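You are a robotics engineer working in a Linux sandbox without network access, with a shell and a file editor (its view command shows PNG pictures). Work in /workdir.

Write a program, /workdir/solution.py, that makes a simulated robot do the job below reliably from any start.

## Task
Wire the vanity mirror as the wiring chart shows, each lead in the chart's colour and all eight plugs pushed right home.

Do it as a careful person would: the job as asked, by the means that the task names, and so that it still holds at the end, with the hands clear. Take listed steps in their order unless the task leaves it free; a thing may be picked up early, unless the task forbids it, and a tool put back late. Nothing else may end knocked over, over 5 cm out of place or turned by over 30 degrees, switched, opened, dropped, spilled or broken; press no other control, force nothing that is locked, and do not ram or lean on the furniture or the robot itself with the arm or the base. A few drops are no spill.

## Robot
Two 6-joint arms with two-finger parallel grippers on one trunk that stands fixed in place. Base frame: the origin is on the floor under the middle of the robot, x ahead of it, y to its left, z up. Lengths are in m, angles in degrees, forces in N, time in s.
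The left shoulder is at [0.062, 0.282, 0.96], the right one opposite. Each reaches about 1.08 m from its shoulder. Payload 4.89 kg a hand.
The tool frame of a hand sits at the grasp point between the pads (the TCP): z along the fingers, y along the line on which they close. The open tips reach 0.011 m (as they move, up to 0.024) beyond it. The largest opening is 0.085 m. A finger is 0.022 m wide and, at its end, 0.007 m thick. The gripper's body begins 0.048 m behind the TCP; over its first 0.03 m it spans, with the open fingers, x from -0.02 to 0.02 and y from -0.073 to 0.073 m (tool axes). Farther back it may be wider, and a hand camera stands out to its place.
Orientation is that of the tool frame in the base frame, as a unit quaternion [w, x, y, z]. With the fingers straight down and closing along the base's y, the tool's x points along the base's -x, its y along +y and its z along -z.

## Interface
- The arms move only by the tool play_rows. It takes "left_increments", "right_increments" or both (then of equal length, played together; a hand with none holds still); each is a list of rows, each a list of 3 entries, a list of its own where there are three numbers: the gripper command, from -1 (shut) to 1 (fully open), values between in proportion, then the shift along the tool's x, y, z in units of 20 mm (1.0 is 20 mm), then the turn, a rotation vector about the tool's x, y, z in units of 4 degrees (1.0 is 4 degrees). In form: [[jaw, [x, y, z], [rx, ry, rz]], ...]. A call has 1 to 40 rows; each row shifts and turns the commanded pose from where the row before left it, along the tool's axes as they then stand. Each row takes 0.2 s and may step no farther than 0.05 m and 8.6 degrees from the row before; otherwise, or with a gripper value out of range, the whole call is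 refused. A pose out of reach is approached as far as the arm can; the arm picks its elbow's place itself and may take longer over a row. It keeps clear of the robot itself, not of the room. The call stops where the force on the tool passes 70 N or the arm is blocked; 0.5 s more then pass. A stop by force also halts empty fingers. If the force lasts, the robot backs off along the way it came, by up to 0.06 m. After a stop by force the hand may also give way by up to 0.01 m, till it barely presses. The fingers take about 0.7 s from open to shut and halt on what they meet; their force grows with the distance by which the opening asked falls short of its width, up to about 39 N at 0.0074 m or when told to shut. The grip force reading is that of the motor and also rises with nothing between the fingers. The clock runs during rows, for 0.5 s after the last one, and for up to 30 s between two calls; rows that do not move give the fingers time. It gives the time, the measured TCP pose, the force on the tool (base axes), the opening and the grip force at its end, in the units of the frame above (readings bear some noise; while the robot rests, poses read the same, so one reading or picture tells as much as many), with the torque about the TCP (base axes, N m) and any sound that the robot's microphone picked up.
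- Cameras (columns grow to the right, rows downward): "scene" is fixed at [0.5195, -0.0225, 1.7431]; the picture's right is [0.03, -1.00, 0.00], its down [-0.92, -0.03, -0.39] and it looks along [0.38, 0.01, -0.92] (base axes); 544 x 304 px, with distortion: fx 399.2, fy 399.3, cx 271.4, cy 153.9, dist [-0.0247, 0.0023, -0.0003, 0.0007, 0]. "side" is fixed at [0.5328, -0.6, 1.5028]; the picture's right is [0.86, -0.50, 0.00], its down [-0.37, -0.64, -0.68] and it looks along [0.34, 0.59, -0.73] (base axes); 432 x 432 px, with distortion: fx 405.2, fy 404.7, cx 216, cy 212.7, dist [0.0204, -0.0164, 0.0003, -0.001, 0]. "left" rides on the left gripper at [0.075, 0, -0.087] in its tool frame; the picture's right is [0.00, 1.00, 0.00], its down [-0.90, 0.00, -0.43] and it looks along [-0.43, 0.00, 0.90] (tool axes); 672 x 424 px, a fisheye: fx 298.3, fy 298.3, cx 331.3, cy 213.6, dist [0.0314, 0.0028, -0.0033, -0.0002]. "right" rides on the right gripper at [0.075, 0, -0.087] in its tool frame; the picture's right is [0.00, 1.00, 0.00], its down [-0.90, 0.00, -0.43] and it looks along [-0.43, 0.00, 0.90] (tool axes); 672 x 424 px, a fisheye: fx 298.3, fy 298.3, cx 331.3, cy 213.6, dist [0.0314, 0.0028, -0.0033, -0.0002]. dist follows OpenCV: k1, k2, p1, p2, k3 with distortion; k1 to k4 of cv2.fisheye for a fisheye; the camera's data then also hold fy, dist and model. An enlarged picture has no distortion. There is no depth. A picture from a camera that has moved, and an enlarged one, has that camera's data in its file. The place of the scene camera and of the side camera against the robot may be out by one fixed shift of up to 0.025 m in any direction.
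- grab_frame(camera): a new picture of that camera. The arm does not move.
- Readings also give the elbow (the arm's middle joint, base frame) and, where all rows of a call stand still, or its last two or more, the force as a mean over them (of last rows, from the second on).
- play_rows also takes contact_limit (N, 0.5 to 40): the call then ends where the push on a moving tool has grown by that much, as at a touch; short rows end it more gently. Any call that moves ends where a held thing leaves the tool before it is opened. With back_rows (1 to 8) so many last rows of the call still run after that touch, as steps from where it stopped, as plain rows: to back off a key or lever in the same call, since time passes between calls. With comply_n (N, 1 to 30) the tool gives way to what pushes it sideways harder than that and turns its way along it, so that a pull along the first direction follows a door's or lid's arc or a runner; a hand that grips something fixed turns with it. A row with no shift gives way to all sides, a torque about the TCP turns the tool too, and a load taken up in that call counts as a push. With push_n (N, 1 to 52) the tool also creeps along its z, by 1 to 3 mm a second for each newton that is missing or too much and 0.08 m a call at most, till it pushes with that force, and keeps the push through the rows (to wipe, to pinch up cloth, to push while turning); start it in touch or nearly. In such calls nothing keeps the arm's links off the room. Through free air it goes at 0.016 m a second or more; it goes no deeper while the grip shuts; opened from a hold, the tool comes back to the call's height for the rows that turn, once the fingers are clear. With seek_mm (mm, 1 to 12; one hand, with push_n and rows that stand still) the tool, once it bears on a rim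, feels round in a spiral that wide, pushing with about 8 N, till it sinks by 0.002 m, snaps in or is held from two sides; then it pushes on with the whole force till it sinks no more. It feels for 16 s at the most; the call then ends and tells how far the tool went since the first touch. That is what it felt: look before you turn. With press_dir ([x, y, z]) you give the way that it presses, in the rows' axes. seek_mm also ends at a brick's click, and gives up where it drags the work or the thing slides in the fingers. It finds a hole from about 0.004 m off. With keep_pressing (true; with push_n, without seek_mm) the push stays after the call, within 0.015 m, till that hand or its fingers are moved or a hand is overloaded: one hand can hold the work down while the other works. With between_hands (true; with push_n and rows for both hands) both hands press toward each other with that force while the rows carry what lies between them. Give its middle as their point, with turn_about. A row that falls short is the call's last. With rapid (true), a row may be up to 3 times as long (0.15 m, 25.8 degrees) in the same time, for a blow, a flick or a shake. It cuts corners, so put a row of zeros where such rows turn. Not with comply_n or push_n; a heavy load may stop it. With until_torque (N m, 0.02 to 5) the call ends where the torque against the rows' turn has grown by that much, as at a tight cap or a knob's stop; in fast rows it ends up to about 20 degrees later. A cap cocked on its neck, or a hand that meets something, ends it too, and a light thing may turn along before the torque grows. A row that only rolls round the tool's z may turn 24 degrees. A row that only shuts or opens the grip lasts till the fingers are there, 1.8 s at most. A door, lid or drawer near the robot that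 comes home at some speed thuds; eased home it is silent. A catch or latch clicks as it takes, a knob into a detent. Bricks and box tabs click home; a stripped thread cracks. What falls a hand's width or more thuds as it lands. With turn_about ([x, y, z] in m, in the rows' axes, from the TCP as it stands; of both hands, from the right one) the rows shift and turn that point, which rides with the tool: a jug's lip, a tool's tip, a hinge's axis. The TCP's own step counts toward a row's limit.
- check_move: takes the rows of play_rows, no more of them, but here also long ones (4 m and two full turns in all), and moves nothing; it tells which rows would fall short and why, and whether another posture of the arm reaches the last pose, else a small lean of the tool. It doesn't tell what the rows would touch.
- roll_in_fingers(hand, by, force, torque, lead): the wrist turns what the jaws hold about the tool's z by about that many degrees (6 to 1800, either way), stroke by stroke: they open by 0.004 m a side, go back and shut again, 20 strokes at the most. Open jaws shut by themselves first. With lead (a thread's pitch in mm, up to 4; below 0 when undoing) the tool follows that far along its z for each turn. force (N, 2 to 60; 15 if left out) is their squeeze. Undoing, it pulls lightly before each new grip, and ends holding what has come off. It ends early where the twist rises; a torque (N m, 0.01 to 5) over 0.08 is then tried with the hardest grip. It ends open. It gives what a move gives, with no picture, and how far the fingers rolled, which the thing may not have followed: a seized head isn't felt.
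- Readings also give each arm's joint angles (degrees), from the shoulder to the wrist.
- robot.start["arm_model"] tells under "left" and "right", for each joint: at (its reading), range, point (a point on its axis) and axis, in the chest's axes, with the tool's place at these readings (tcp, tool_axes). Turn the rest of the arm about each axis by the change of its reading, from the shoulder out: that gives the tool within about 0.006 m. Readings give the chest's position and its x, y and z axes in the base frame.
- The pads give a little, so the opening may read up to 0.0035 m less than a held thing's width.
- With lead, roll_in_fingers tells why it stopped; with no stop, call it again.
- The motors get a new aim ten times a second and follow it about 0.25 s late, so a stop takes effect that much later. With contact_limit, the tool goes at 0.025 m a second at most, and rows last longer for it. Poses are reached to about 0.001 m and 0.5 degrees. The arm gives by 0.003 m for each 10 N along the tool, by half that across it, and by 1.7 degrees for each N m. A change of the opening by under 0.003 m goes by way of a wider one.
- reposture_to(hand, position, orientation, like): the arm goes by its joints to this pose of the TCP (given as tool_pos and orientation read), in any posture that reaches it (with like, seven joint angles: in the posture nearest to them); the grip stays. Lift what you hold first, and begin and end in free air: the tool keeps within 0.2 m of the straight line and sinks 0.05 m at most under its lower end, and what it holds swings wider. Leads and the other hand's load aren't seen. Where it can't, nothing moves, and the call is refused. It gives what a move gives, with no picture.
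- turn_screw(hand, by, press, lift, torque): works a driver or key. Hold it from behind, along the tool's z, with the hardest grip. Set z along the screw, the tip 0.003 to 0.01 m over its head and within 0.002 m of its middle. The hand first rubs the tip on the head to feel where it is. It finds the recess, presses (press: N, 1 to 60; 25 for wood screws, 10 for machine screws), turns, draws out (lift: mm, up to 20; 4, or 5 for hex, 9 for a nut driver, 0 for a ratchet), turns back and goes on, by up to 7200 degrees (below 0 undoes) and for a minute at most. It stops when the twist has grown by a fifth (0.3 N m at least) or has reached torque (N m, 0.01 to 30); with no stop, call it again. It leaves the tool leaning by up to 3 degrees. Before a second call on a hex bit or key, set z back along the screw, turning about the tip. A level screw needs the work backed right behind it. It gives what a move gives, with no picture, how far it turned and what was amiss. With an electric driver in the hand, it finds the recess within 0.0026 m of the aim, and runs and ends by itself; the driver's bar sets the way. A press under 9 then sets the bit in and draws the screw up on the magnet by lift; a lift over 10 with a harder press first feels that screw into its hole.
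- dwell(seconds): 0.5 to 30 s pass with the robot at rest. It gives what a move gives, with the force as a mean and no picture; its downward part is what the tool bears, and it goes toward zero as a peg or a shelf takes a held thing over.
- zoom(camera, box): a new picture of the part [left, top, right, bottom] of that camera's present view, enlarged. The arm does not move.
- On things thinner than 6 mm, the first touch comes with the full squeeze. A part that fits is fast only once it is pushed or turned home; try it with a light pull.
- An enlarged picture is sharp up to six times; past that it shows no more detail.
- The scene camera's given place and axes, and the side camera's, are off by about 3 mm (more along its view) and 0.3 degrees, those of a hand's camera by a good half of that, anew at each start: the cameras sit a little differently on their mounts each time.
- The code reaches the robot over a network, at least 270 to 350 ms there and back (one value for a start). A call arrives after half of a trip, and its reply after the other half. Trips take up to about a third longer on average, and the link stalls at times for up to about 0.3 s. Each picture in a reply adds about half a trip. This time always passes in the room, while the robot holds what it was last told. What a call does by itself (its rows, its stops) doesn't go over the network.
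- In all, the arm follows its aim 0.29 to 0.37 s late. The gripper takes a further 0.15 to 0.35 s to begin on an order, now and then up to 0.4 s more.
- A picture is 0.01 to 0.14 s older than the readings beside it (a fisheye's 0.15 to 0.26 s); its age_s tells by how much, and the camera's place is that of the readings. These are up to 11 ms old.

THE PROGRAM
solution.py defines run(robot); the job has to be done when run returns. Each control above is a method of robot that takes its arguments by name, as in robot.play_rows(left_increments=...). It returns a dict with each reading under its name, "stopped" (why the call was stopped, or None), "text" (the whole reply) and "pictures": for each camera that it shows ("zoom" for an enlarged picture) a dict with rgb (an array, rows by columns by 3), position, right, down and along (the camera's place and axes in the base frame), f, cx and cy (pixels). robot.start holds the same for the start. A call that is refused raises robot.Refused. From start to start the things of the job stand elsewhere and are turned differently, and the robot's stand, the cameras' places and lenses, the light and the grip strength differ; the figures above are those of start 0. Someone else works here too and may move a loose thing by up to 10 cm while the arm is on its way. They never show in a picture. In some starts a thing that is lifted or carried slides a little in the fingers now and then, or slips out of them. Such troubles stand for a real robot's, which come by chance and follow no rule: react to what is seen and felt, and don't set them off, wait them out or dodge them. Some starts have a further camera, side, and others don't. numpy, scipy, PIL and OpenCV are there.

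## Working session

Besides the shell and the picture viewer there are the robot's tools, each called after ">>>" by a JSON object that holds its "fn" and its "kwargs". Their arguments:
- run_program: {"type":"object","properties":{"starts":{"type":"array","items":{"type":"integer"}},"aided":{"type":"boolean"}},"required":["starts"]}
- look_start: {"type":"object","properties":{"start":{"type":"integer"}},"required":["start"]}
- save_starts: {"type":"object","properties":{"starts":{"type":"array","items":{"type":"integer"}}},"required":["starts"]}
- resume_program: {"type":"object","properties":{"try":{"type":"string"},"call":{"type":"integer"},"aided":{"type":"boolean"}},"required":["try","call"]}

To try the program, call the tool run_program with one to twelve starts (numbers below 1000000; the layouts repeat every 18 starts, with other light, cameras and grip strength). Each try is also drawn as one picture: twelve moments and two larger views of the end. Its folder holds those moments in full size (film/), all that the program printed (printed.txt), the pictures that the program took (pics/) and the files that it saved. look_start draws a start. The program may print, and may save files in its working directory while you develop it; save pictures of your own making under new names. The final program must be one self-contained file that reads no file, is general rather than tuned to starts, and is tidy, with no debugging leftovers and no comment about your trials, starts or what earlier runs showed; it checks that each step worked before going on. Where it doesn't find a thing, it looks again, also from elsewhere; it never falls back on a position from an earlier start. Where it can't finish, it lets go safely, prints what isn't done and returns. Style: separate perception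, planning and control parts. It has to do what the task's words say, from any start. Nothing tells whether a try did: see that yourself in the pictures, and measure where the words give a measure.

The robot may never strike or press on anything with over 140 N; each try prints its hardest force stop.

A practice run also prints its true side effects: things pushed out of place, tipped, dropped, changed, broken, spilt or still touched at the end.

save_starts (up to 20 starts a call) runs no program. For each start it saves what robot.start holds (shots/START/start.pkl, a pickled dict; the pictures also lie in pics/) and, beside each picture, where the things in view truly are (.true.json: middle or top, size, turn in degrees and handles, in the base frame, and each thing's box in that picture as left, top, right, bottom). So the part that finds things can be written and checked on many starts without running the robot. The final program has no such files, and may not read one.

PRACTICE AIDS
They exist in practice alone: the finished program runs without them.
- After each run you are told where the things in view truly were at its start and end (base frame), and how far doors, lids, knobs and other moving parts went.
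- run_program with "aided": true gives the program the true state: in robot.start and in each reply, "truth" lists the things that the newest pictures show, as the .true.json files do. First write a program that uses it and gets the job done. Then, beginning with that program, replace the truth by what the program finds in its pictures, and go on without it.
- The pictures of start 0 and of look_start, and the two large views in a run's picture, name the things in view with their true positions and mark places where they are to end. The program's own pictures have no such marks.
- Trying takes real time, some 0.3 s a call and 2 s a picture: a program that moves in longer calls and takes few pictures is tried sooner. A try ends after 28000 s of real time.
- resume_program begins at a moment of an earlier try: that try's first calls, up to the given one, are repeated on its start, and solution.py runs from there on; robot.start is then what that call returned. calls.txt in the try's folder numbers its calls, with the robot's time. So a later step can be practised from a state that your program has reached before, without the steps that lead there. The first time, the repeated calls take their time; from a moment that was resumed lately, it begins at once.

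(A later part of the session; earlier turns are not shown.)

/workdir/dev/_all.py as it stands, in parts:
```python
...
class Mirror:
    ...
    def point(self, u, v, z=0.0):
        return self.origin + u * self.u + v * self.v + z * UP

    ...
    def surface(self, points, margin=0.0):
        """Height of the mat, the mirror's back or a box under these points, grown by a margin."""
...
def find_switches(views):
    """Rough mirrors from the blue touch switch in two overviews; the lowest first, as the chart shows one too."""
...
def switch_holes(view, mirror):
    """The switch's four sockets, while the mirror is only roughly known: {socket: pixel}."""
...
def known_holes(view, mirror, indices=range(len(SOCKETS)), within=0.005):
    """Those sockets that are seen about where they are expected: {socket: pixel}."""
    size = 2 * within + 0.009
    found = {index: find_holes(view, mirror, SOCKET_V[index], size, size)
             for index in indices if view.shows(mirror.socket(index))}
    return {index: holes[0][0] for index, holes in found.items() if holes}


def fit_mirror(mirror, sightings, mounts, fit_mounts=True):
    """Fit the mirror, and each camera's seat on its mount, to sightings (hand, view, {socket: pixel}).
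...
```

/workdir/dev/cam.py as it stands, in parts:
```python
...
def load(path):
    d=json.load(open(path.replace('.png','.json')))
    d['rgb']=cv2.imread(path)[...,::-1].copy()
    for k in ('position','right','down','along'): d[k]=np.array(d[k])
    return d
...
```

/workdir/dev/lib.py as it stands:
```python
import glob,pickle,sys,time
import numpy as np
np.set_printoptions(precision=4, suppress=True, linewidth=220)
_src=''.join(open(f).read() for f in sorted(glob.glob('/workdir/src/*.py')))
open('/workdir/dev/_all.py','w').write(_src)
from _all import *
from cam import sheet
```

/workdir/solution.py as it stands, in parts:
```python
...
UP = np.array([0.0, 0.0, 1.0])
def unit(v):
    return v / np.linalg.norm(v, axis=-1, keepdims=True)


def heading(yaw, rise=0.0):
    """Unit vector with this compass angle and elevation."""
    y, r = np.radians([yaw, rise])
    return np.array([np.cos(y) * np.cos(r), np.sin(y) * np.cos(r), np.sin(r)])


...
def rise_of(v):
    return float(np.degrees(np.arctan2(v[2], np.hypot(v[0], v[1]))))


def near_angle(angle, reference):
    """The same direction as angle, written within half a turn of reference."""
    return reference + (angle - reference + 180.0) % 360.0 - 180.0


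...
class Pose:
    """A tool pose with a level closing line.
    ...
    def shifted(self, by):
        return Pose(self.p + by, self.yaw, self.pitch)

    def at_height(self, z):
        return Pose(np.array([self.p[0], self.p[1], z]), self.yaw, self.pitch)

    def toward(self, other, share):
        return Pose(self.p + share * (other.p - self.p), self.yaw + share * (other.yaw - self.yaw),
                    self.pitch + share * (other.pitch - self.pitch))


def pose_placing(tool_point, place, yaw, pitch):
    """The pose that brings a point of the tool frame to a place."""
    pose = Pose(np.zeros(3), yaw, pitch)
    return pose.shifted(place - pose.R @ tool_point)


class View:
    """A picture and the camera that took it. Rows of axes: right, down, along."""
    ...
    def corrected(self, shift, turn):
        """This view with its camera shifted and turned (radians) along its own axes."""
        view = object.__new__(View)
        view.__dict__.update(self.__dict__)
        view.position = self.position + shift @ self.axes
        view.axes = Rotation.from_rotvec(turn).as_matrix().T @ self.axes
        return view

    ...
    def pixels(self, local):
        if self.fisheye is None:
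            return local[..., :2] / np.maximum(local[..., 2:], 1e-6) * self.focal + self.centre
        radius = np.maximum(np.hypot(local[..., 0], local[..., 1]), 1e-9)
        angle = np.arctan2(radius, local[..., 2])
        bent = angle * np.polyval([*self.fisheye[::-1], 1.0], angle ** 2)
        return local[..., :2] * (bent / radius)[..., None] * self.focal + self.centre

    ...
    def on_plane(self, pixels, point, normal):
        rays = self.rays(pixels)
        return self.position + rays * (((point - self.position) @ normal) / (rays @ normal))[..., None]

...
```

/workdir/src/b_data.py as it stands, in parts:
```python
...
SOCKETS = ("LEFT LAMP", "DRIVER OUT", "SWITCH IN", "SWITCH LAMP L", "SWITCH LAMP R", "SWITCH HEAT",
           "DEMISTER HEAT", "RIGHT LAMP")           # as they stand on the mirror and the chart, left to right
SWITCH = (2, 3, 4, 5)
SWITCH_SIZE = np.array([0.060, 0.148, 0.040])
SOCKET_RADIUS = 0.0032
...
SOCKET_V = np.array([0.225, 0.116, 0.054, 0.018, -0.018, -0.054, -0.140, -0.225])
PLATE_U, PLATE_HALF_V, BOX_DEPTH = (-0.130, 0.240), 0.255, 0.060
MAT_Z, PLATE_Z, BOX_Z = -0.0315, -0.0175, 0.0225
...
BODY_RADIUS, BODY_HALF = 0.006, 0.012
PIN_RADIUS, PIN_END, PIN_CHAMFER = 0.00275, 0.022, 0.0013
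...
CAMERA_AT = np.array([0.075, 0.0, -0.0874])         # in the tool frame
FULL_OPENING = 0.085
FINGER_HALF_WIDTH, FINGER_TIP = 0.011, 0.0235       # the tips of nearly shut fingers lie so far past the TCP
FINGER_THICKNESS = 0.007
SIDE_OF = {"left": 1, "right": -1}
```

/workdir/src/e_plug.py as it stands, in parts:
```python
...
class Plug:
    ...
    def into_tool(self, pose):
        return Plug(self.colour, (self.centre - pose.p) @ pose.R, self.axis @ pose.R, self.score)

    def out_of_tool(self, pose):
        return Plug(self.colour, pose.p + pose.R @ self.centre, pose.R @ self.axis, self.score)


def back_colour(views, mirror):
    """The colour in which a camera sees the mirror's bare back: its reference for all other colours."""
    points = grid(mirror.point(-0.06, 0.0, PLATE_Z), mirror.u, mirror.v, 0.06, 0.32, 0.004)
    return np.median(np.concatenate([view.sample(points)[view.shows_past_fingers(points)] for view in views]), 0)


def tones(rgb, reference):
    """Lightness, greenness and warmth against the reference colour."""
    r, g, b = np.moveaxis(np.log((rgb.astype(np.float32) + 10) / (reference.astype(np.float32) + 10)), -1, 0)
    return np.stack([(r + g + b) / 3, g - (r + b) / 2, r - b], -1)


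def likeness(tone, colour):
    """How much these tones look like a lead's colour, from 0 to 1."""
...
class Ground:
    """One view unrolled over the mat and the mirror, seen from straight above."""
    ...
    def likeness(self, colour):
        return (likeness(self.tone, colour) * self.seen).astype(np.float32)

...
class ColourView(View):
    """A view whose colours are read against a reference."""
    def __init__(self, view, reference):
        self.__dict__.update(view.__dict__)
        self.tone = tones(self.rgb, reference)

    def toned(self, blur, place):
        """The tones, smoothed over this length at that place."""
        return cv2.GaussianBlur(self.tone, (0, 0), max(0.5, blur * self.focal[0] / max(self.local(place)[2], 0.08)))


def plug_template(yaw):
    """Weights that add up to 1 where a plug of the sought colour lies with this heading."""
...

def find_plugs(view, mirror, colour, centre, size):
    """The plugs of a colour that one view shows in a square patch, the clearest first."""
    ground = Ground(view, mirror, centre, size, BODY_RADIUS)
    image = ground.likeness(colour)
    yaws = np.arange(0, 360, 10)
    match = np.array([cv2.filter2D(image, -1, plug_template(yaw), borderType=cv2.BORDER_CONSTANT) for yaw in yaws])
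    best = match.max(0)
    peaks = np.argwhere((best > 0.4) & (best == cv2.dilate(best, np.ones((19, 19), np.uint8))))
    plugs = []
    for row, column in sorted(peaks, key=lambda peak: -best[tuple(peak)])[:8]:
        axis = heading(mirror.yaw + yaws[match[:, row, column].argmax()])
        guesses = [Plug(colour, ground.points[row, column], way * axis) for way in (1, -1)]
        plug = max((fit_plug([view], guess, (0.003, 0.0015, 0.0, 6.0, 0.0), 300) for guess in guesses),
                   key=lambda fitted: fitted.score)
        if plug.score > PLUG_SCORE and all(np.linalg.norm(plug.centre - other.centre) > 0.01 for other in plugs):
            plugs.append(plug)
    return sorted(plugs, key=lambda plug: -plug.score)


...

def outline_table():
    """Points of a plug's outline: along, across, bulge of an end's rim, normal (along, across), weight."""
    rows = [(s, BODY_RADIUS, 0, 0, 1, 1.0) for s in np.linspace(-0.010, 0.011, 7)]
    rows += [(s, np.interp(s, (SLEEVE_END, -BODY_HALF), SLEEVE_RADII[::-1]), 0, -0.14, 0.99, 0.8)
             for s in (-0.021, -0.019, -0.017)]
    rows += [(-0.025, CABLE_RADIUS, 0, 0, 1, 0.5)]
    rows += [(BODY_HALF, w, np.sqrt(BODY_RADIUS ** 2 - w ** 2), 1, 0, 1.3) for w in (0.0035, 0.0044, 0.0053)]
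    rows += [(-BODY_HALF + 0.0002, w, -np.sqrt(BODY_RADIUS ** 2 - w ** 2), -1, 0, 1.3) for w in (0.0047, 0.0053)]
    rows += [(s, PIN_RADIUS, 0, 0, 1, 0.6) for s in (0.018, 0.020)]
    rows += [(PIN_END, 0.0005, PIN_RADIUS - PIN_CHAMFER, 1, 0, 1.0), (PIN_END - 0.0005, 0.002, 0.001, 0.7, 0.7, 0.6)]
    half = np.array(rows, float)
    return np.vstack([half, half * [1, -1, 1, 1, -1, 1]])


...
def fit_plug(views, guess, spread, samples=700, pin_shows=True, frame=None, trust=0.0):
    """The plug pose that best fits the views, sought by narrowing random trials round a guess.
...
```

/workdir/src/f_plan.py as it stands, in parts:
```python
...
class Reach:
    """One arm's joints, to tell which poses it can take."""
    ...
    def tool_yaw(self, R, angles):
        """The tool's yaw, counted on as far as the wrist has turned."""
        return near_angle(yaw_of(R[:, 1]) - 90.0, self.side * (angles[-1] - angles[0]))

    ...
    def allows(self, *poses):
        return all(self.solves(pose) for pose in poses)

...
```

```bash
cd /workdir/dev; python - <<'E'
import re
p='../src/b_data.py'; s=open(p).read()
s=s.replace('''SWITCH = (2, 3, 4, 5)
''','''WIRING = (("black", 2, 1), ("red", 5, 6), ("white", 3, 0), ("white", 4, 7))    # colour, socket on the switch, other socket
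LEAD_LENGTH = {"black": 0.285, "red": 0.285, "white": 0.355}                    # from plug to plug
SWITCH = (2, 3, 4, 5)
''')
open(p,'w').write(s)

p='../src/e_plug.py'; s=open(p).read()
a=s.index('def find_plugs'); b=s.index('def outline_table')
s=s[:a]+'''def spot_plugs(view, mirror, colour, centre, size):
    """What may be plugs of a colour in a square patch of one view, the likeliest first."""
    ground = Ground(view, mirror, centre, size, BODY_RADIUS)
    image = ground.likeness(colour)
    yaws = np.arange(0, 360, 10)
    match = np.array([cv2.filter2D(image, -1, plug_template(yaw), borderType=cv2.BORDER_CONSTANT) for yaw in yaws])
    best = cv2.GaussianBlur(match.max(0), (0, 0), 1.0)
    plugs = []
    while len(plugs) < 10 and best.max() > 0.3:
        row, column = np.unravel_index(best.argmax(), best.shape)
        axis = heading(mirror.yaw + yaws[match[:, row, column].argmax()])
        plugs.append(Plug(colour, ground.points[row, column], axis, float(best.max())))
        cv2.circle(best, (int(column), int(row)), 14, 0.0, -1)
    return plugs


def fit_lying(view, guess, samples=300):
    """A spotted plug fitted in one view, whichever way it points."""
    ways = [Plug(guess.colour, guess.centre, way * guess.axis) for way in (1, -1)]
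    return max((fit_plug([view], plug, (0.003, 0.0015, 0.0, 6.0, 0.0), samples) for plug in ways), key=lambda plug: plug.score)


'''+s[b:]
s=s.replace('''        self.tone = tones(self.rgb, reference)
''','''        self.tone, self.smoothed = tones(self.rgb, reference), {}
''').replace('''        return cv2.GaussianBlur(self.tone, (0, 0), max(0.5, blur * self.focal[0] / max(self.local(place)[2], 0.08)))
''','''        pixels = max(0.5, round(4 * blur * self.focal[0] / max(self.local(place)[2], 0.08)) / 4)
        if pixels not in self.smoothed:
            self.smoothed[pixels] = cv2.GaussianBlur(self.tone, (0, 0), pixels)
        return self.smoothed[pixels]
''')
open(p,'w').write(s)
E
cat >> ../src/f_plan.py <<'E'


def view_pose(reach, target, yaw, pitch, distance, angle, aside=0.0):
    """A pose that has the target at this distance from the camera and this angle from the tool's z.

    The tool is turned and leant as little as it takes to be within reach; None if nothing helps.
    """
    seen = CAMERA_AT + distance * np.array([-np.sin(np.radians(angle)), 0.0, np.cos(np.radians(angle))]) + [0.0, aside, 0.0]
    for share, lean in itertools.product((1.0, 0.85, 0.6, 0.3, 0.0), (0.0, 12.0, 24.0)):
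        pose = pose_placing(seen, target, share * yaw, pitch + lean)
        if reach.allows(pose):
            return pose
    return None


@dataclass
class Grasp:
    pose: Pose
    opening: float      # on the way down
    held: Plug          # in the tool frame, once the fingers have squared it up


TIP_CLEARANCE = 0.0012
PITCHES = (6.0, 15.0, 25.0)


def plug_in_tool(colour, pitch, reverse):
    """Where a plug should sit: deep in the pads, with its front standing clear of them."""
    c, s = np.cos(np.radians(pitch)), np.sin(np.radians(pitch))
    ahead = FINGER_HALF_WIDTH * c + FINGER_TIP * s - (0.013 if reverse else 0.009)
    below = FINGER_HALF_WIDTH * s + FINGER_TIP * c + TIP_CLEARANCE - BODY_RADIUS
    R = Pose(np.zeros(3), 0.0, pitch).R
    return Plug(colour, np.array([ahead, 0.0, -below]) @ R, (-1 if reverse else 1) * R[0])


def pose_holding(held, centre, yaw, rise=0.0):
    """The pose that gives a held plug this place, with the tool's yaw given and the plug rising so along it."""
    level = Pose(np.zeros(3), 0.0, 0.0).R @ held.axis
    return pose_placing(held.centre, centre, yaw, rise - rise_of(level * np.sign(level[0])))


def finger_soles(pose, opening):
    """Points under the two fingertips and the ground that they sweep as they close."""
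    x = np.linspace(-FINGER_HALF_WIDTH, FINGER_HALF_WIDTH, 5)
    y = np.linspace(BODY_RADIUS, opening / 2 + FINGER_THICKNESS, 5)
    return pose.p + np.array(list(itertools.product(x, np.concatenate([y, -y]), [FINGER_TIP]))) @ pose.R.T


def grasps(reach, mirror, plug, yaw, reverse=False):
    """Grasps within reach, the best first. yaw is the tool's when square to the plug."""
    rise = rise_of(plug.axis) * (-1 if reverse else 1)
    for pitch, askew in itertools.product(PITCHES, (0.0, 4.0, -4.0, 8.0, -8.0, 12.0, -12.0)):
        held = plug_in_tool(plug.colour, pitch, reverse)
        pose = pose_holding(held, plug.centre, yaw + askew, rise)
        opening = 0.021 + 0.0004 * abs(askew)
        soles = finger_soles(pose, opening)
        lift = max(0.0, (mirror.surface(soles, 0.001) + 0.001 - soles[:, 2]).max())
        pose = pose.shifted(lift * UP)
        if lift < 0.003 and reach.allows(pose, pose.shifted(0.07 * UP)):
            yield Grasp(pose, opening, Plug(plug.colour, (plug.centre - pose.p) @ pose.R, held.axis))


CARRY_Z, LANE_U = 0.033, -0.095
STANDOFF_U, HOME_U = -0.036, -BODY_HALF


def natural_yaw(mirror, plug, side, first):
    """A plug's heading, counted so that turning it to the sockets' heading leaves no loop in its cable."""
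    return near_angle(plug.yaw, mirror.yaw + (-135.0 if first else 60.0) * side)


def route_to_socket(mirror, grasp, index, side, overshoot):
    """Poses from the grasp to above the socket's front.

    A plug from beside the mirror comes in along a lane in front of the boxes and goes on as
    far as overshoot, which draws the lead's other plug onto the mirror.
    """
    def at(u, v, yaw):
        return pose_holding(grasp.held, mirror.point(u, v, CARRY_Z), yaw)

    u, v, _ = mirror.local(grasp.held.out_of_tool(grasp.pose).centre)
    inward = mirror.yaw - 90.0 * side
    route = [at(u, v, grasp.pose.yaw)]
    if overshoot is not None:
        if side * v > PLATE_HALF_V:
            route.append(at(LANE_U, side * PLATE_HALF_V, inward))
        route.append(at(LANE_U, overshoot, inward))
    elif u > LANE_U / 2:
        route.append(at(LANE_U / 2, v, grasp.pose.yaw))
    return route + [at(STANDOFF_U, SOCKET_V[index], mirror.yaw)]


def plan_connection(reach, mirror, plug, index, first, draw_in):
    """A grasp and a route that bring the plug to its socket, or None."""
    side = int(np.sign(SOCKET_V[index]))
    overshoots = [None]
    if first:
        wanted = 0.17 - LEAD_LENGTH[plug.colour] if draw_in else abs(SOCKET_V[index]) + 0.04
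        overshoots = side * np.arange(wanted, 0.12, 0.02)
    for grasp in grasps(reach, mirror, plug, natural_yaw(mirror, plug, side, first)):
        if reach.allows(pose_holding(grasp.held, mirror.socket(index), mirror.yaw)):
            for overshoot in overshoots:
                route = route_to_socket(mirror, grasp, index, side, overshoot)
                if reach.allows(*route):
                    return grasp, route
    return None


def plan_relaying(reach, mirror, plug, index, first):
    """A grasp, either way round, and a route that lay the plug where it is easy to take; or None."""
    side = int(np.sign(SOCKET_V[index]))
    turn = mirror.yaw + (-90.0 if first else 45.0) * side - natural_yaw(mirror, plug, side, first)
    for reverse, laps in itertools.product((False, True), (0, 1, -1)):
        yaw = near_angle(plug.yaw + 180.0 * reverse, 0.0) + 360.0 * laps
        if max(abs(yaw), abs(yaw + turn)) > 220.0:
            continue
        for grasp in grasps(reach, mirror, plug, yaw, reverse):
            u, v, _ = mirror.local(plug.centre)
            for share in (1.0, 0.7, 0.5):
                route = [pose_holding(grasp.held, mirror.point(u, v, CARRY_Z), grasp.pose.yaw),
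                         pose_holding(grasp.held, mirror.point(-0.08, 0.19 * side, CARRY_Z), grasp.pose.yaw + share * turn)]
                if reach.allows(*route):
                    return grasp, route
    return None


E
cat > ../src/g_control.py <<'E'
# ----------------------------------------------------------------------------
# Control
# ----------------------------------------------------------------------------

class Setback(Exception):
    """A step did not work; the job lets go and looks again."""


class Arm:
    """One arm with its gripper and camera. Poses are in the frame in which the cameras' places are given."""
    STILL = [[0.0] * 3, [0.0] * 3]

    def __init__(self, robot, hand):
        self.robot, self.hand, self.side = robot, hand, SIDE_OF[hand]
        self.readings = robot.start
        self.reach = Reach(robot.start, hand)
        self.jaw, self.sounds = 1.0, ""
        self.lens = View(robot.start["pictures"][hand])
        self.lens_axes = self.lens.axes @ self.R
        self.bias = self.lens.position - self.read("tool_pos") - self.R @ CAMERA_AT

    def read(self, name):
        return np.array(self.readings[f"{self.hand}_{name}"], float)

    @property
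    def R(self):
        return Rotation.from_quat(np.roll(self.read("orientation"), -1)).as_matrix()

    @property
    def pose(self):
        R = self.R
        yaw = self.reach.tool_yaw(R, self.read("joint angles"))
        return Pose(self.read("tool_pos") + self.bias, yaw, float(np.degrees(np.arctan2(R[:, 2] @ heading(yaw), -R[2, 2]))))

    @property
    def opening(self):
        return float(self.read("opening"))

    def play(self, steps, **options):
        self.readings = self.robot.play_rows(**{f"{self.hand}_increments": [[self.jaw, *step] for step in steps]}, **options)
        self.sounds += str(self.readings.get("heard", ""))
        return self.readings["stopped"]

    def move(self, *waypoints, step=0.04, turn=7.0, limit=None):
        """Go through the waypoints. Returns why the arm stopped short, or None."""
        poses = [self.pose]
        for goal in waypoints:
            last = poses[-1]
            count = max(np.linalg.norm(goal.p - last.p) / step, np.hypot(goal.yaw - last.yaw, goal.pitch - last.pitch) / turn)
            poses += [last.toward(goal, share) for share in np.linspace(0, 1, int(count) + 2)[1:]]
        for first in range(1, len(poses), 38):
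            p, R, steps = self.pose.p, self.R, []
            for pose in poses[first:first + 38]:
                spin = Rotation.from_matrix(R.T @ pose.R).as_rotvec(degrees=True)
                steps.append([((pose.p - p) @ R / 0.02).tolist(), (spin / 4.0).tolist()])
                p, R = pose.p, pose.R
            stopped = self.play(steps + [self.STILL] * 2, **({"contact_limit": limit} if limit else {}))
            if stopped:
                return stopped
        return None

    def go(self, *waypoints, **pace):
        """A move that is meant to touch nothing."""
        stopped = self.move(*waypoints, **pace)
        if stopped or np.linalg.norm(self.pose.p - waypoints[-1].p) > 0.015:
            raise Setback(f"the {self.hand} arm fell short: {stopped or 'out of reach'}")

    def settle(self, goal):
        """Take out what is left of the miss after a move."""
        for _ in range(3):
            if np.linalg.norm(self.pose.p - goal.p) > 0.0005:
                self.go(goal)

    def travel(self, goal, height):
        """Go to a pose, passing over everything that is lower than this height."""
        now = self.pose
        up, over = now.at_height(max(now.p[2], height)), goal.at_height(max(goal.p[2], height))
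        self.go(*[up] * (now.p[2] < height), *[over] * (goal.p[2] < height), goal)

    def aim_fingers(self, opening):
        """Set the opening that the fingers take during the next move."""
        self.jaw = 2.0 * opening / FULL_OPENING - 1.0

    def set_fingers(self, opening):
        self.aim_fingers(opening)
        self.play([self.STILL] * 3)

    def picture(self):
        return View(self.robot.grab_frame(camera=self.hand)["pictures"][self.hand])

    def zoom(self, target, half_width):
        """An enlarged, square picture round a point."""
        local = self.lens_axes @ ((target - self.pose.p) @ self.R - CAMERA_AT)
        half = max(56.0, self.lens.focal[0] * np.arctan(half_width / np.linalg.norm(local)))
        size = np.array(self.lens.rgb.shape[1::-1])
        centre = np.clip(self.lens.pixels(local), 16, size - 16)
        box = np.concatenate([np.maximum(centre - [half, half / 4], 0), np.minimum(centre + [half, half / 4], size)])
        return View(self.robot.zoom(camera=self.hand, box=[int(edge) for edge in box])["pictures"]["zoom"])


E
cat > ../src/h_job.py <<'E'
# ----------------------------------------------------------------------------
# The job
# ----------------------------------------------------------------------------

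PLUG_SCORE = 0.42


class Job:
    def __init__(self, robot):
        self.arms = {hand: Arm(robot, hand) for hand in SIDE_OF}
        self.mounts = {hand: np.zeros(6) for hand in SIDE_OF}
        self.references = {}
        self.mirror = None
        self.working = None
        self.home = set()

    # -- moving about --

    @property
    def clear_height(self):
        return self.mirror.origin[2] + 0.085 if self.mirror else 0.0

    def park(self, arm):
        arm.aim_fingers(FULL_OPENING)
        arm.travel(Pose(np.array([0.5, 0.5 * arm.side, 1.05]), 0.0, 0.0), self.clear_height + 0.05)

    def take_arm(self, side):
        """The arm of this side, with the other one out of its way."""
        arm = self.arms["left" if side > 0 else "right"]
        if arm is not self.working:
            self.park(self.arms["right" if side > 0 else "left"])
            self.working = arm
        return arm

    def look(self, arm, target, half_width, *stance):
        """An enlarged picture of a place, from the stance that view_pose takes."""
        pose = view_pose(arm.reach, target, *stance)
        if pose is None:
            raise Setback("a place cannot be looked at")
        arm.aim_fingers(FULL_OPENING)
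        arm.travel(pose, self.clear_height - 0.02)
        return arm.zoom(target, half_width)

    def coloured(self, arm, view):
        return ColourView(view.corrected(self.mounts[arm.hand]), self.references[arm.hand])

    # -- the mirror --

    def locate_mirror(self):
        """Find the mirror, and with its sockets as marks, how each camera sits on its mount."""
        self.working = None
        for x, y, z in ((0.66, 0.0, 1.05), (0.60, -0.12, 1.12), (0.60, 0.12, 1.12), (0.72, 0.0, 1.15)):
            for arm in sorted(self.arms.values(), key=lambda arm: -arm.side * y):
                arm.aim_fingers(FULL_OPENING)
                arm.travel(Pose(np.array([x, y + 0.22 * arm.side, z]), 0.0, 25.0), self.clear_height)
            for mirror in find_switches([arm.picture() for arm in self.arms.values()])[:1]:
                self.mirror = mirror
                if self.measure_mirror():
                    return
            self.working = None
        raise Setback("the mirror was not found")

    def measure_mirror(self):
        sightings = []
        for side in (-1, 1):
            arm, plain = self.take_arm(side), []
            stances = [(0.02, 0.13, 0.0, 30.0, 0.22, 23.0), (0.16, 0.13, 0.0, 30.0, 0.22, 23.0),
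                       (0.10, 0.09, -40.0 * side, 20.0, 0.19, 27.0), (0.10, 0.09, 0.0, -5.0, 0.18, 42.0),
                       (0.10, 0.09, 40.0 * side, 20.0, 0.19, 27.0), (0.10, 0.09, 0.0, 45.0, 0.22, 15.0)]
            for v, half_width, yaw, *stance in stances:
                view = self.look(arm, self.mirror.point(0.0, side * v), half_width, self.mirror.yaw + yaw, *stance)
                seen = view.corrected(self.mounts[arm.hand])
                holes = known_holes(seen, self.mirror) if plain else switch_holes(seen, self.mirror)
                if not holes and not plain:
                    return False
                plain.append(view)
                sightings.append((arm.hand, view, holes))
                self.mirror, self.mounts, miss = fit_mirror(self.mirror, sightings, self.mounts)
            self.references[arm.hand] = back_colour(plain[:2], self.mirror)
        return miss < 0.0005

    # -- finding plugs --

    def survey(self, arm, u, v):
        """A view of half a metre of the table from above."""
        target = self.mirror.point(u, v, MAT_Z)
        return self.coloured(arm, self.look(arm, target, 0.25, self.mirror.yaw - 90.0 * arm.side, 0.0, 0.365, 11.0)), target

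    def free_plugs(self, arm, view, centre, colour):
        """The plugs of a colour in a survey that are in no socket, each confirmed in an enlarged picture."""
        plugs = []
        spots = [fit_lying(view, spot, 150) for spot in spot_plugs(view, self.mirror, colour, centre, 0.5)
                 if all(np.linalg.norm((spot.centre - self.mirror.point(HOME_U, SOCKET_V[index]))[:2]) > 0.02 for index in self.home)]
        spots.sort(key=lambda spot: -spot.score)
        for spot in spots[:4]:
            if spot.score > max(0.25, 0.7 * spots[0].score) and all(np.linalg.norm(spot.centre - plug.centre) > 0.02 for plug in plugs):
                plug = fit_lying(self.coloured(arm, arm.zoom(spot.centre, 0.06)), spot)
                note("spot", colour, self.mirror.local(plug.centre), plug.yaw, spot.score, plug.score)
                if plug.score > PLUG_SCORE:
                    plugs.append(plug)
        return plugs

    def find_plug(self, colour, side, first):
        """The plug to take next of the lead that serves this side: the one nearest to the front and the middle."""
        arm = self.take_arm(side)
        places = [(0.03, 0.33), (-0.02, 0.14), (0.12, 0.12), (0.03, 0.55)]
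        for u, v in places:
            view, centre = self.survey(arm, u, side * v)
            plugs = self.free_plugs(arm, view, centre, colour)
            if plugs:
                return min(plugs, key=lambda plug: self.mirror.local(plug.centre) @ [1.0, 0.3 * side, 0.0])
        raise Setback(f"no free {colour} plug was found")

    def measure_plug(self, arm, rough, yaw):
        """A plug's pose from two close views."""
        views = [self.coloured(arm, self.look(arm, rough.centre, 0.05, yaw, 10.0, 0.19, 12.0, aside)) for aside in (0.07, 0.0)]
        near = fit_lying(views[1], rough)
        sight = unit(near.centre - views[1].position)
        frame = np.column_stack([near.axis, np.cross(UP, near.axis), sight])
        plug = fit_plug(views, near, (0.002, 0.0012, 0.006, 4.0, 10.0), frame=frame)
        note("measured", self.mirror.local(plug.centre), plug.yaw, rise_of(plug.axis), near.score, plug.score)
        if plug.score < PLUG_SCORE:
            raise Setback(f"the {plug.colour} plug is not where it was seen")
        lying = self.mirror.surface(plug.centre) + BODY_RADIUS
        if plug.centre[2] < lying + 0.0012:
            return Plug(plug.colour, np.array([*plug.centre[:2], lying]), heading(plug.yaw), plug.score)
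        return plug

    # -- handling plugs --

    def pick(self, arm, grasp):
        above = grasp.pose.shifted(0.018 * UP)
        arm.aim_fingers(grasp.opening)
        arm.go(above.at_height(max(arm.pose.p[2], above.p[2] + 0.02)))
        arm.go(above, step=0.012)
        arm.settle(above)
        stopped = arm.move(grasp.pose, step=0.003, limit=6.0)
        if not stopped:
            arm.settle(grasp.pose)
        short = arm.pose.p[2] - grasp.pose.p[2]
        if short > 0.004:
            raise Setback("something is under the fingers")
        arm.set_fingers(0.0)
        note("picked", arm.opening, short, stopped)
        self.check_hold(arm)

    def check_hold(self, arm):
        if abs(arm.opening - 0.0115) > 0.002:
            raise Setback("the fingers do not hold a plug")

    def carry(self, arm, route):
        arm.go(*route, step=0.01, turn=4.0, limit=7.0)
        self.check_hold(arm)

    def lay_down(self, arm, held):
        """Lower a held plug until it lies on something."""
        centre = held.out_of_tool(arm.pose).centre
        arm.move(arm.pose.shifted((self.mirror.surface(centre) + BODY_RADIUS + 0.0005 - centre[2]) * UP), step=0.004, limit=4.0)

    def let_go(self, arm):
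        arm.set_fingers(max(0.022, arm.opening))
        now = arm.pose
        arm.move(now.at_height(max(now.p[2], self.clear_height - 0.01)), step=0.012)

    def sight_in_hand(self, arm, held, index):
        """How the plug now sits in the fingers, and where its socket is, from one picture."""
        guess = held.out_of_tool(arm.pose)
        view = self.coloured(arm, arm.zoom(guess.centre + 0.005 * guess.axis, 0.025))
        plug = fit_plug([view], guess, (0.002, 0.0006, 0.0004, 0.5, 1.0), trust=0.004)
        socket = self.mirror.socket(index)
        for pixel in known_holes(view, self.mirror, [index], 0.002).values():
            socket = view.on_plane(pixel, socket, self.mirror.u)
        note("in hand", (plug.into_tool(arm.pose).centre - held.centre), plug.score, "socket", socket - self.mirror.socket(index))
        return plug.into_tool(arm.pose), socket

    def insert(self, arm, held, index):
        mirror = self.mirror
        before = pose_holding(held, mirror.socket(index) + STANDOFF_U * mirror.u, mirror.yaw)
        arm.go(before, step=0.005, limit=7.0)
        arm.settle(before)
        held, socket = self.sight_in_hand(arm, held, index)
        before = pose_holding(held, socket - (PIN_END + 0.003) * mirror.u, mirror.yaw)
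        arm.go(before, step=0.004, limit=7.0)
        arm.settle(before)
        arm.sounds = ""
        for limit in (16.0, 24.0):
            stopped = arm.move(pose_holding(held, socket + (HOME_U + 0.008) * mirror.u, mirror.yaw), step=0.001, limit=limit)
            gap = HOME_U - mirror.local(held.out_of_tool(arm.pose).centre)[0]
            note("pushed", limit, gap, arm.sounds, arm.read("force"), stopped and stopped[:40])
            if "snap" in arm.sounds or gap > 0.006:
                break
        if "snap" not in arm.sounds:
            arm.move(before.shifted(-0.03 * mirror.u), step=0.004)
            self.lay_down(arm, held)
            raise Setback(f"the plug did not go into {SOCKETS[index]}")

    def seat_gap(self, arm, colour, index):
        """How far a plug stands from home in this socket, seen from straight above; None if there is none."""
        guess = Plug(colour, self.mirror.socket(index) + HOME_U * self.mirror.u, self.mirror.u)
        view = self.coloured(arm, self.look(arm, guess.centre, 0.04, self.mirror.yaw, 5.0, 0.19, 0.0))
        plug = fit_plug([view], guess, (0.003, 0.0005, 0.0, 1.0, 0.0), pin_shows=False)
        gap = HOME_U - self.mirror.local(plug.centre)[0]
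        note("seat", SOCKETS[index], gap, plug.score)
        return gap if plug.score > 0.3 else None

    def connect(self, colour, index, first, draw_in):
        side = int(np.sign(SOCKET_V[index]))
        arm = self.take_arm(side)
        plug = self.find_plug(colour, side, first)
        for _ in range(3):
            plan = plan_connection(arm.reach, self.mirror, plug, index, first, draw_in) or plan_relaying(arm.reach, self.mirror, plug, index, first)
            if plan is None:
                raise Setback(f"the {colour} plug cannot be taken where it lies")
            plug = self.measure_plug(arm, plug, plan[0].pose.yaw)
            direct = plan_connection(arm.reach, self.mirror, plug, index, first, draw_in)
            plan = direct or plan_relaying(arm.reach, self.mirror, plug, index, first)
            if plan is None:
                raise Setback(f"the {colour} plug cannot be taken where it lies")
            grasp, route = plan
            note("plan", "direct" if direct else "relay", grasp.pose.yaw, grasp.pose.pitch, grasp.opening)
            self.pick(arm, grasp)
            self.carry(arm, route)
            if direct:
                self.insert(arm, grasp.held, index)
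                self.let_go(arm)
                gap = self.seat_gap(arm, colour, index)
                if gap is None:
                    raise Setback(f"no plug shows in {SOCKETS[index]}")
                self.home.add(index)
                return
            self.lay_down(arm, grasp.held)
            plug = grasp.held.out_of_tool(arm.pose)
            self.let_go(arm)
            view = self.coloured(arm, self.look(arm, plug.centre, 0.09, plug.yaw, 5.0, 0.22, 10.0))
            spots = [fit_lying(view, spot) for spot in spot_plugs(view, self.mirror, colour, plug.centre, 0.14)[:4]]
            plug = max(spots + [fit_lying(view, plug)], key=lambda spot: spot.score)

    def wire(self):
        self.locate_mirror()
        for colour, inner, outer in WIRING:
            for index in (inner, outer):
                for _ in range(3):
                    try:
                        self.connect(colour, index, index == inner, colour != "white")
                        break
                    except Setback as setback:
                        print(f"{SOCKETS[index]}: {setback}")
                        self.let_go(self.working)
        for side in (1, -1):
            self.survey(self.take_arm(side), -0.02, side * 0.14)


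def run(robot):
    job = Job(robot)
    job.wire()
    for arm in job.arms.values():
        job.park(arm)
    missing = [name for index, name in enumerate(SOCKETS) if index not in job.home]
    print("Not plugged in: " + ", ".join(missing) if missing else "All eight plugs are home.")
E
cat > devtail.py <<'E'


# ---- dev only ----
import pickle, time, traceback
_S = {"t": 0, "n": 0, "log": [], "truth": None}
def note(*a):
    f = lambda x: (np.round(x * 1000, 1).tolist() if isinstance(x, np.ndarray) and np.abs(x).max() < 0.7 else np.round(x, 1).tolist()) if isinstance(x, np.ndarray) else (round(float(x), 4) if isinstance(x, (float, np.floating)) else x)
    print("[%d t%.0f]" % (_S["n"], _S["t"]), *[f(x) for x in a])
class _Spy:
    def __init__(s, r): s._r = r; s.start = r.start; s.Refused = r.Refused
    def __getattr__(s, name):
        def call(**k):
            r = getattr(s._r, name)(**k); _S["n"] += 1; _S["t"] = r.get("time_s", _S["t"])
            if r.get("truth"): _S["truth"] = r["truth"]
            if r.get("heard") and "snap" not in str(r["heard"]): note("HEARD", r["heard"])
            if r.get("pictures"):
                j = _S.get("job")
                _S["log"].append(dict(n=_S["n"], hand=k.get("camera"), truth=r.get("truth"), by=[f.name for f in traceback.extract_stack()[-6:-1]],
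                    mirror=j.mirror and (j.mirror.origin, j.mirror.yaw), mounts=dict(j.mounts), refs=dict(j.references),
                    pose=j.arms[k["camera"]].pose.__dict__ if k.get("camera") in j.arms else None, pic={a: b for a, b in list(r["pictures"].values())[0].items() if a != "rgb"}))
            return r
        return call
_init = Job.__init__
def _init2(s, r): _init(s, r); _S["job"] = s
Job.__init__ = _init2
_run = run
def run(robot):
    t0 = time.time()
    try: _run(_Spy(robot))
    except Exception: traceback.print_exc(); print(traceback.format_exc())
    note("END", time.time() - t0, time.process_time())
    pickle.dump(_S["log"], open("log.pkl", "wb"))
E
cat > mk.sh <<'E'
#!/bin/bash
cd /workdir; cat src/*.py dev/devtail.py $1 > solution.py; python -c "import ast;ast.parse(open('solution.py').read())"; python -m pyflakes solution.py 2>/dev/null; wc -l solution.py
E
chmod +x mk.sh; ./mk.sh; cat > t4.py <<'E'
from lib import *
s=pickle.load(open('../shots/1/start.pkl','rb')); m=Mirror(np.array([0.762,-0.029,0.7745]),0.0); R=Reach(s,'left')
for c,yaw,first,i in (((-0.1,0.34,-0.0255),180,True,2),((-0.1,0.34,-0.0255),150,True,2),((-0.1,0.19,-0.0115),80,False,1)):
    p=Plug('black',m.point(*c),heading(yaw)); t=time.time()
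    for f in (plan_connection(R,m,p,i,first,True),plan_relaying(R,m,p,i,first)):
        print(f and (f[0],[(m.local(f[0].held.out_of_tool(r).centre),r.yaw,round(r.pitch,1)) for r in f[1]]))
    print(time.time()-t)
print(view_pose(R,m.point(0.03,0.33,MAT_Z),-90,0,0.365,11),view_pose(R,m.point(-0.012,0.054),0,5,0.19,0))
E
python t4.py
```

```text
1118 solution.py
(Grasp(pose=Pose(p=array([0.6663, 0.3119, 0.7687]), yaw=-168.0, pitch=5.9999999999999964), opening=0.025800000000000003, held=Plug(colour='black', centre=array([-0.0023, -0.    ,  0.0201]), axis=array([-0.9945,  0.    ,  0.1045]), score=0.0)), [(array([-0.1  ,  0.34 ,  0.033]), -168.0, 6.0), (array([-0.095,  0.255,  0.033]), -90.0, 6.0), (array([-0.095, -0.115,  0.033]), -90.0, 6.0), (array([-0.036,  0.054,  0.033]), 0.0, 6.0)])
(Grasp(pose=Pose(p=array([0.6663, 0.3119, 0.7687]), yaw=-168.0, pitch=5.9999999999999964), opening=0.025800000000000003, held=Plug(colour='black', centre=array([-0.0023, -0.    ,  0.0201]), axis=array([-0.9945,  0.    ,  0.1045]), score=0.0)), [(array([-0.1  ,  0.34 ,  0.033]), -168.0, 6.0), (array([-0.08 ,  0.19 ,  0.033]), -78.0, 6.0)])
0.06281280517578125
None
(Grasp(pose=Pose(p=array([0.6617, 0.3112, 0.7687]), yaw=-30.0, pitch=5.9999999999999964), opening=0.021, held=Plug(colour='black', centre=array([0.0017, 0.    , 0.0197]), axis=array([ 0.9945, -0.    , -0.1045]), score=0.0)), [(array([-0.1  ,  0.34 ,  0.033]), -30.0, 6.0), (array([-0.08 ,  0.19 ,  0.033]), 90.0, 6.0)])
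0.12784624099731445
(Grasp(pose=Pose(p=array([0.6612, 0.1567, 0.7827]), yaw=80.0, pitch=5.9999999999999964), opening=0.021, held=Plug(colour='black', centre=array([-0.0023,  0.    ,  0.0201]), axis=array([-0.9945,  0.    ,  0.1045]), score=0.0)), [(array([-0.1  ,  0.19 ,  0.033]), 80.0, 6.0), (array([-0.036,  0.116,  0.033]), 0.0, 6.0)])
(Grasp(pose=Pose(p=array([0.6612, 0.1567, 0.7827]), yaw=80.0, pitch=5.9999999999999964), opening=0.021, held=Plug(colour='black', centre=array([-0.0023,  0.    ,  0.0201]), axis=array([-0.9945,  0.    ,  0.1045]), score=0.0)), [(array([-0.1  ,  0.19 ,  0.033]), 80.0, 6.0), (array([-0.08 ,  0.19 ,  0.033]), 45.0, 6.0)])
0.01996302604675293
Pose(p=array([0.792 , 0.2956, 1.0139]), yaw=-90.0, pitch=0.0) Pose(p=array([0.8158, 0.025 , 0.8832]), yaw=0.0, pitch=5.0)
```

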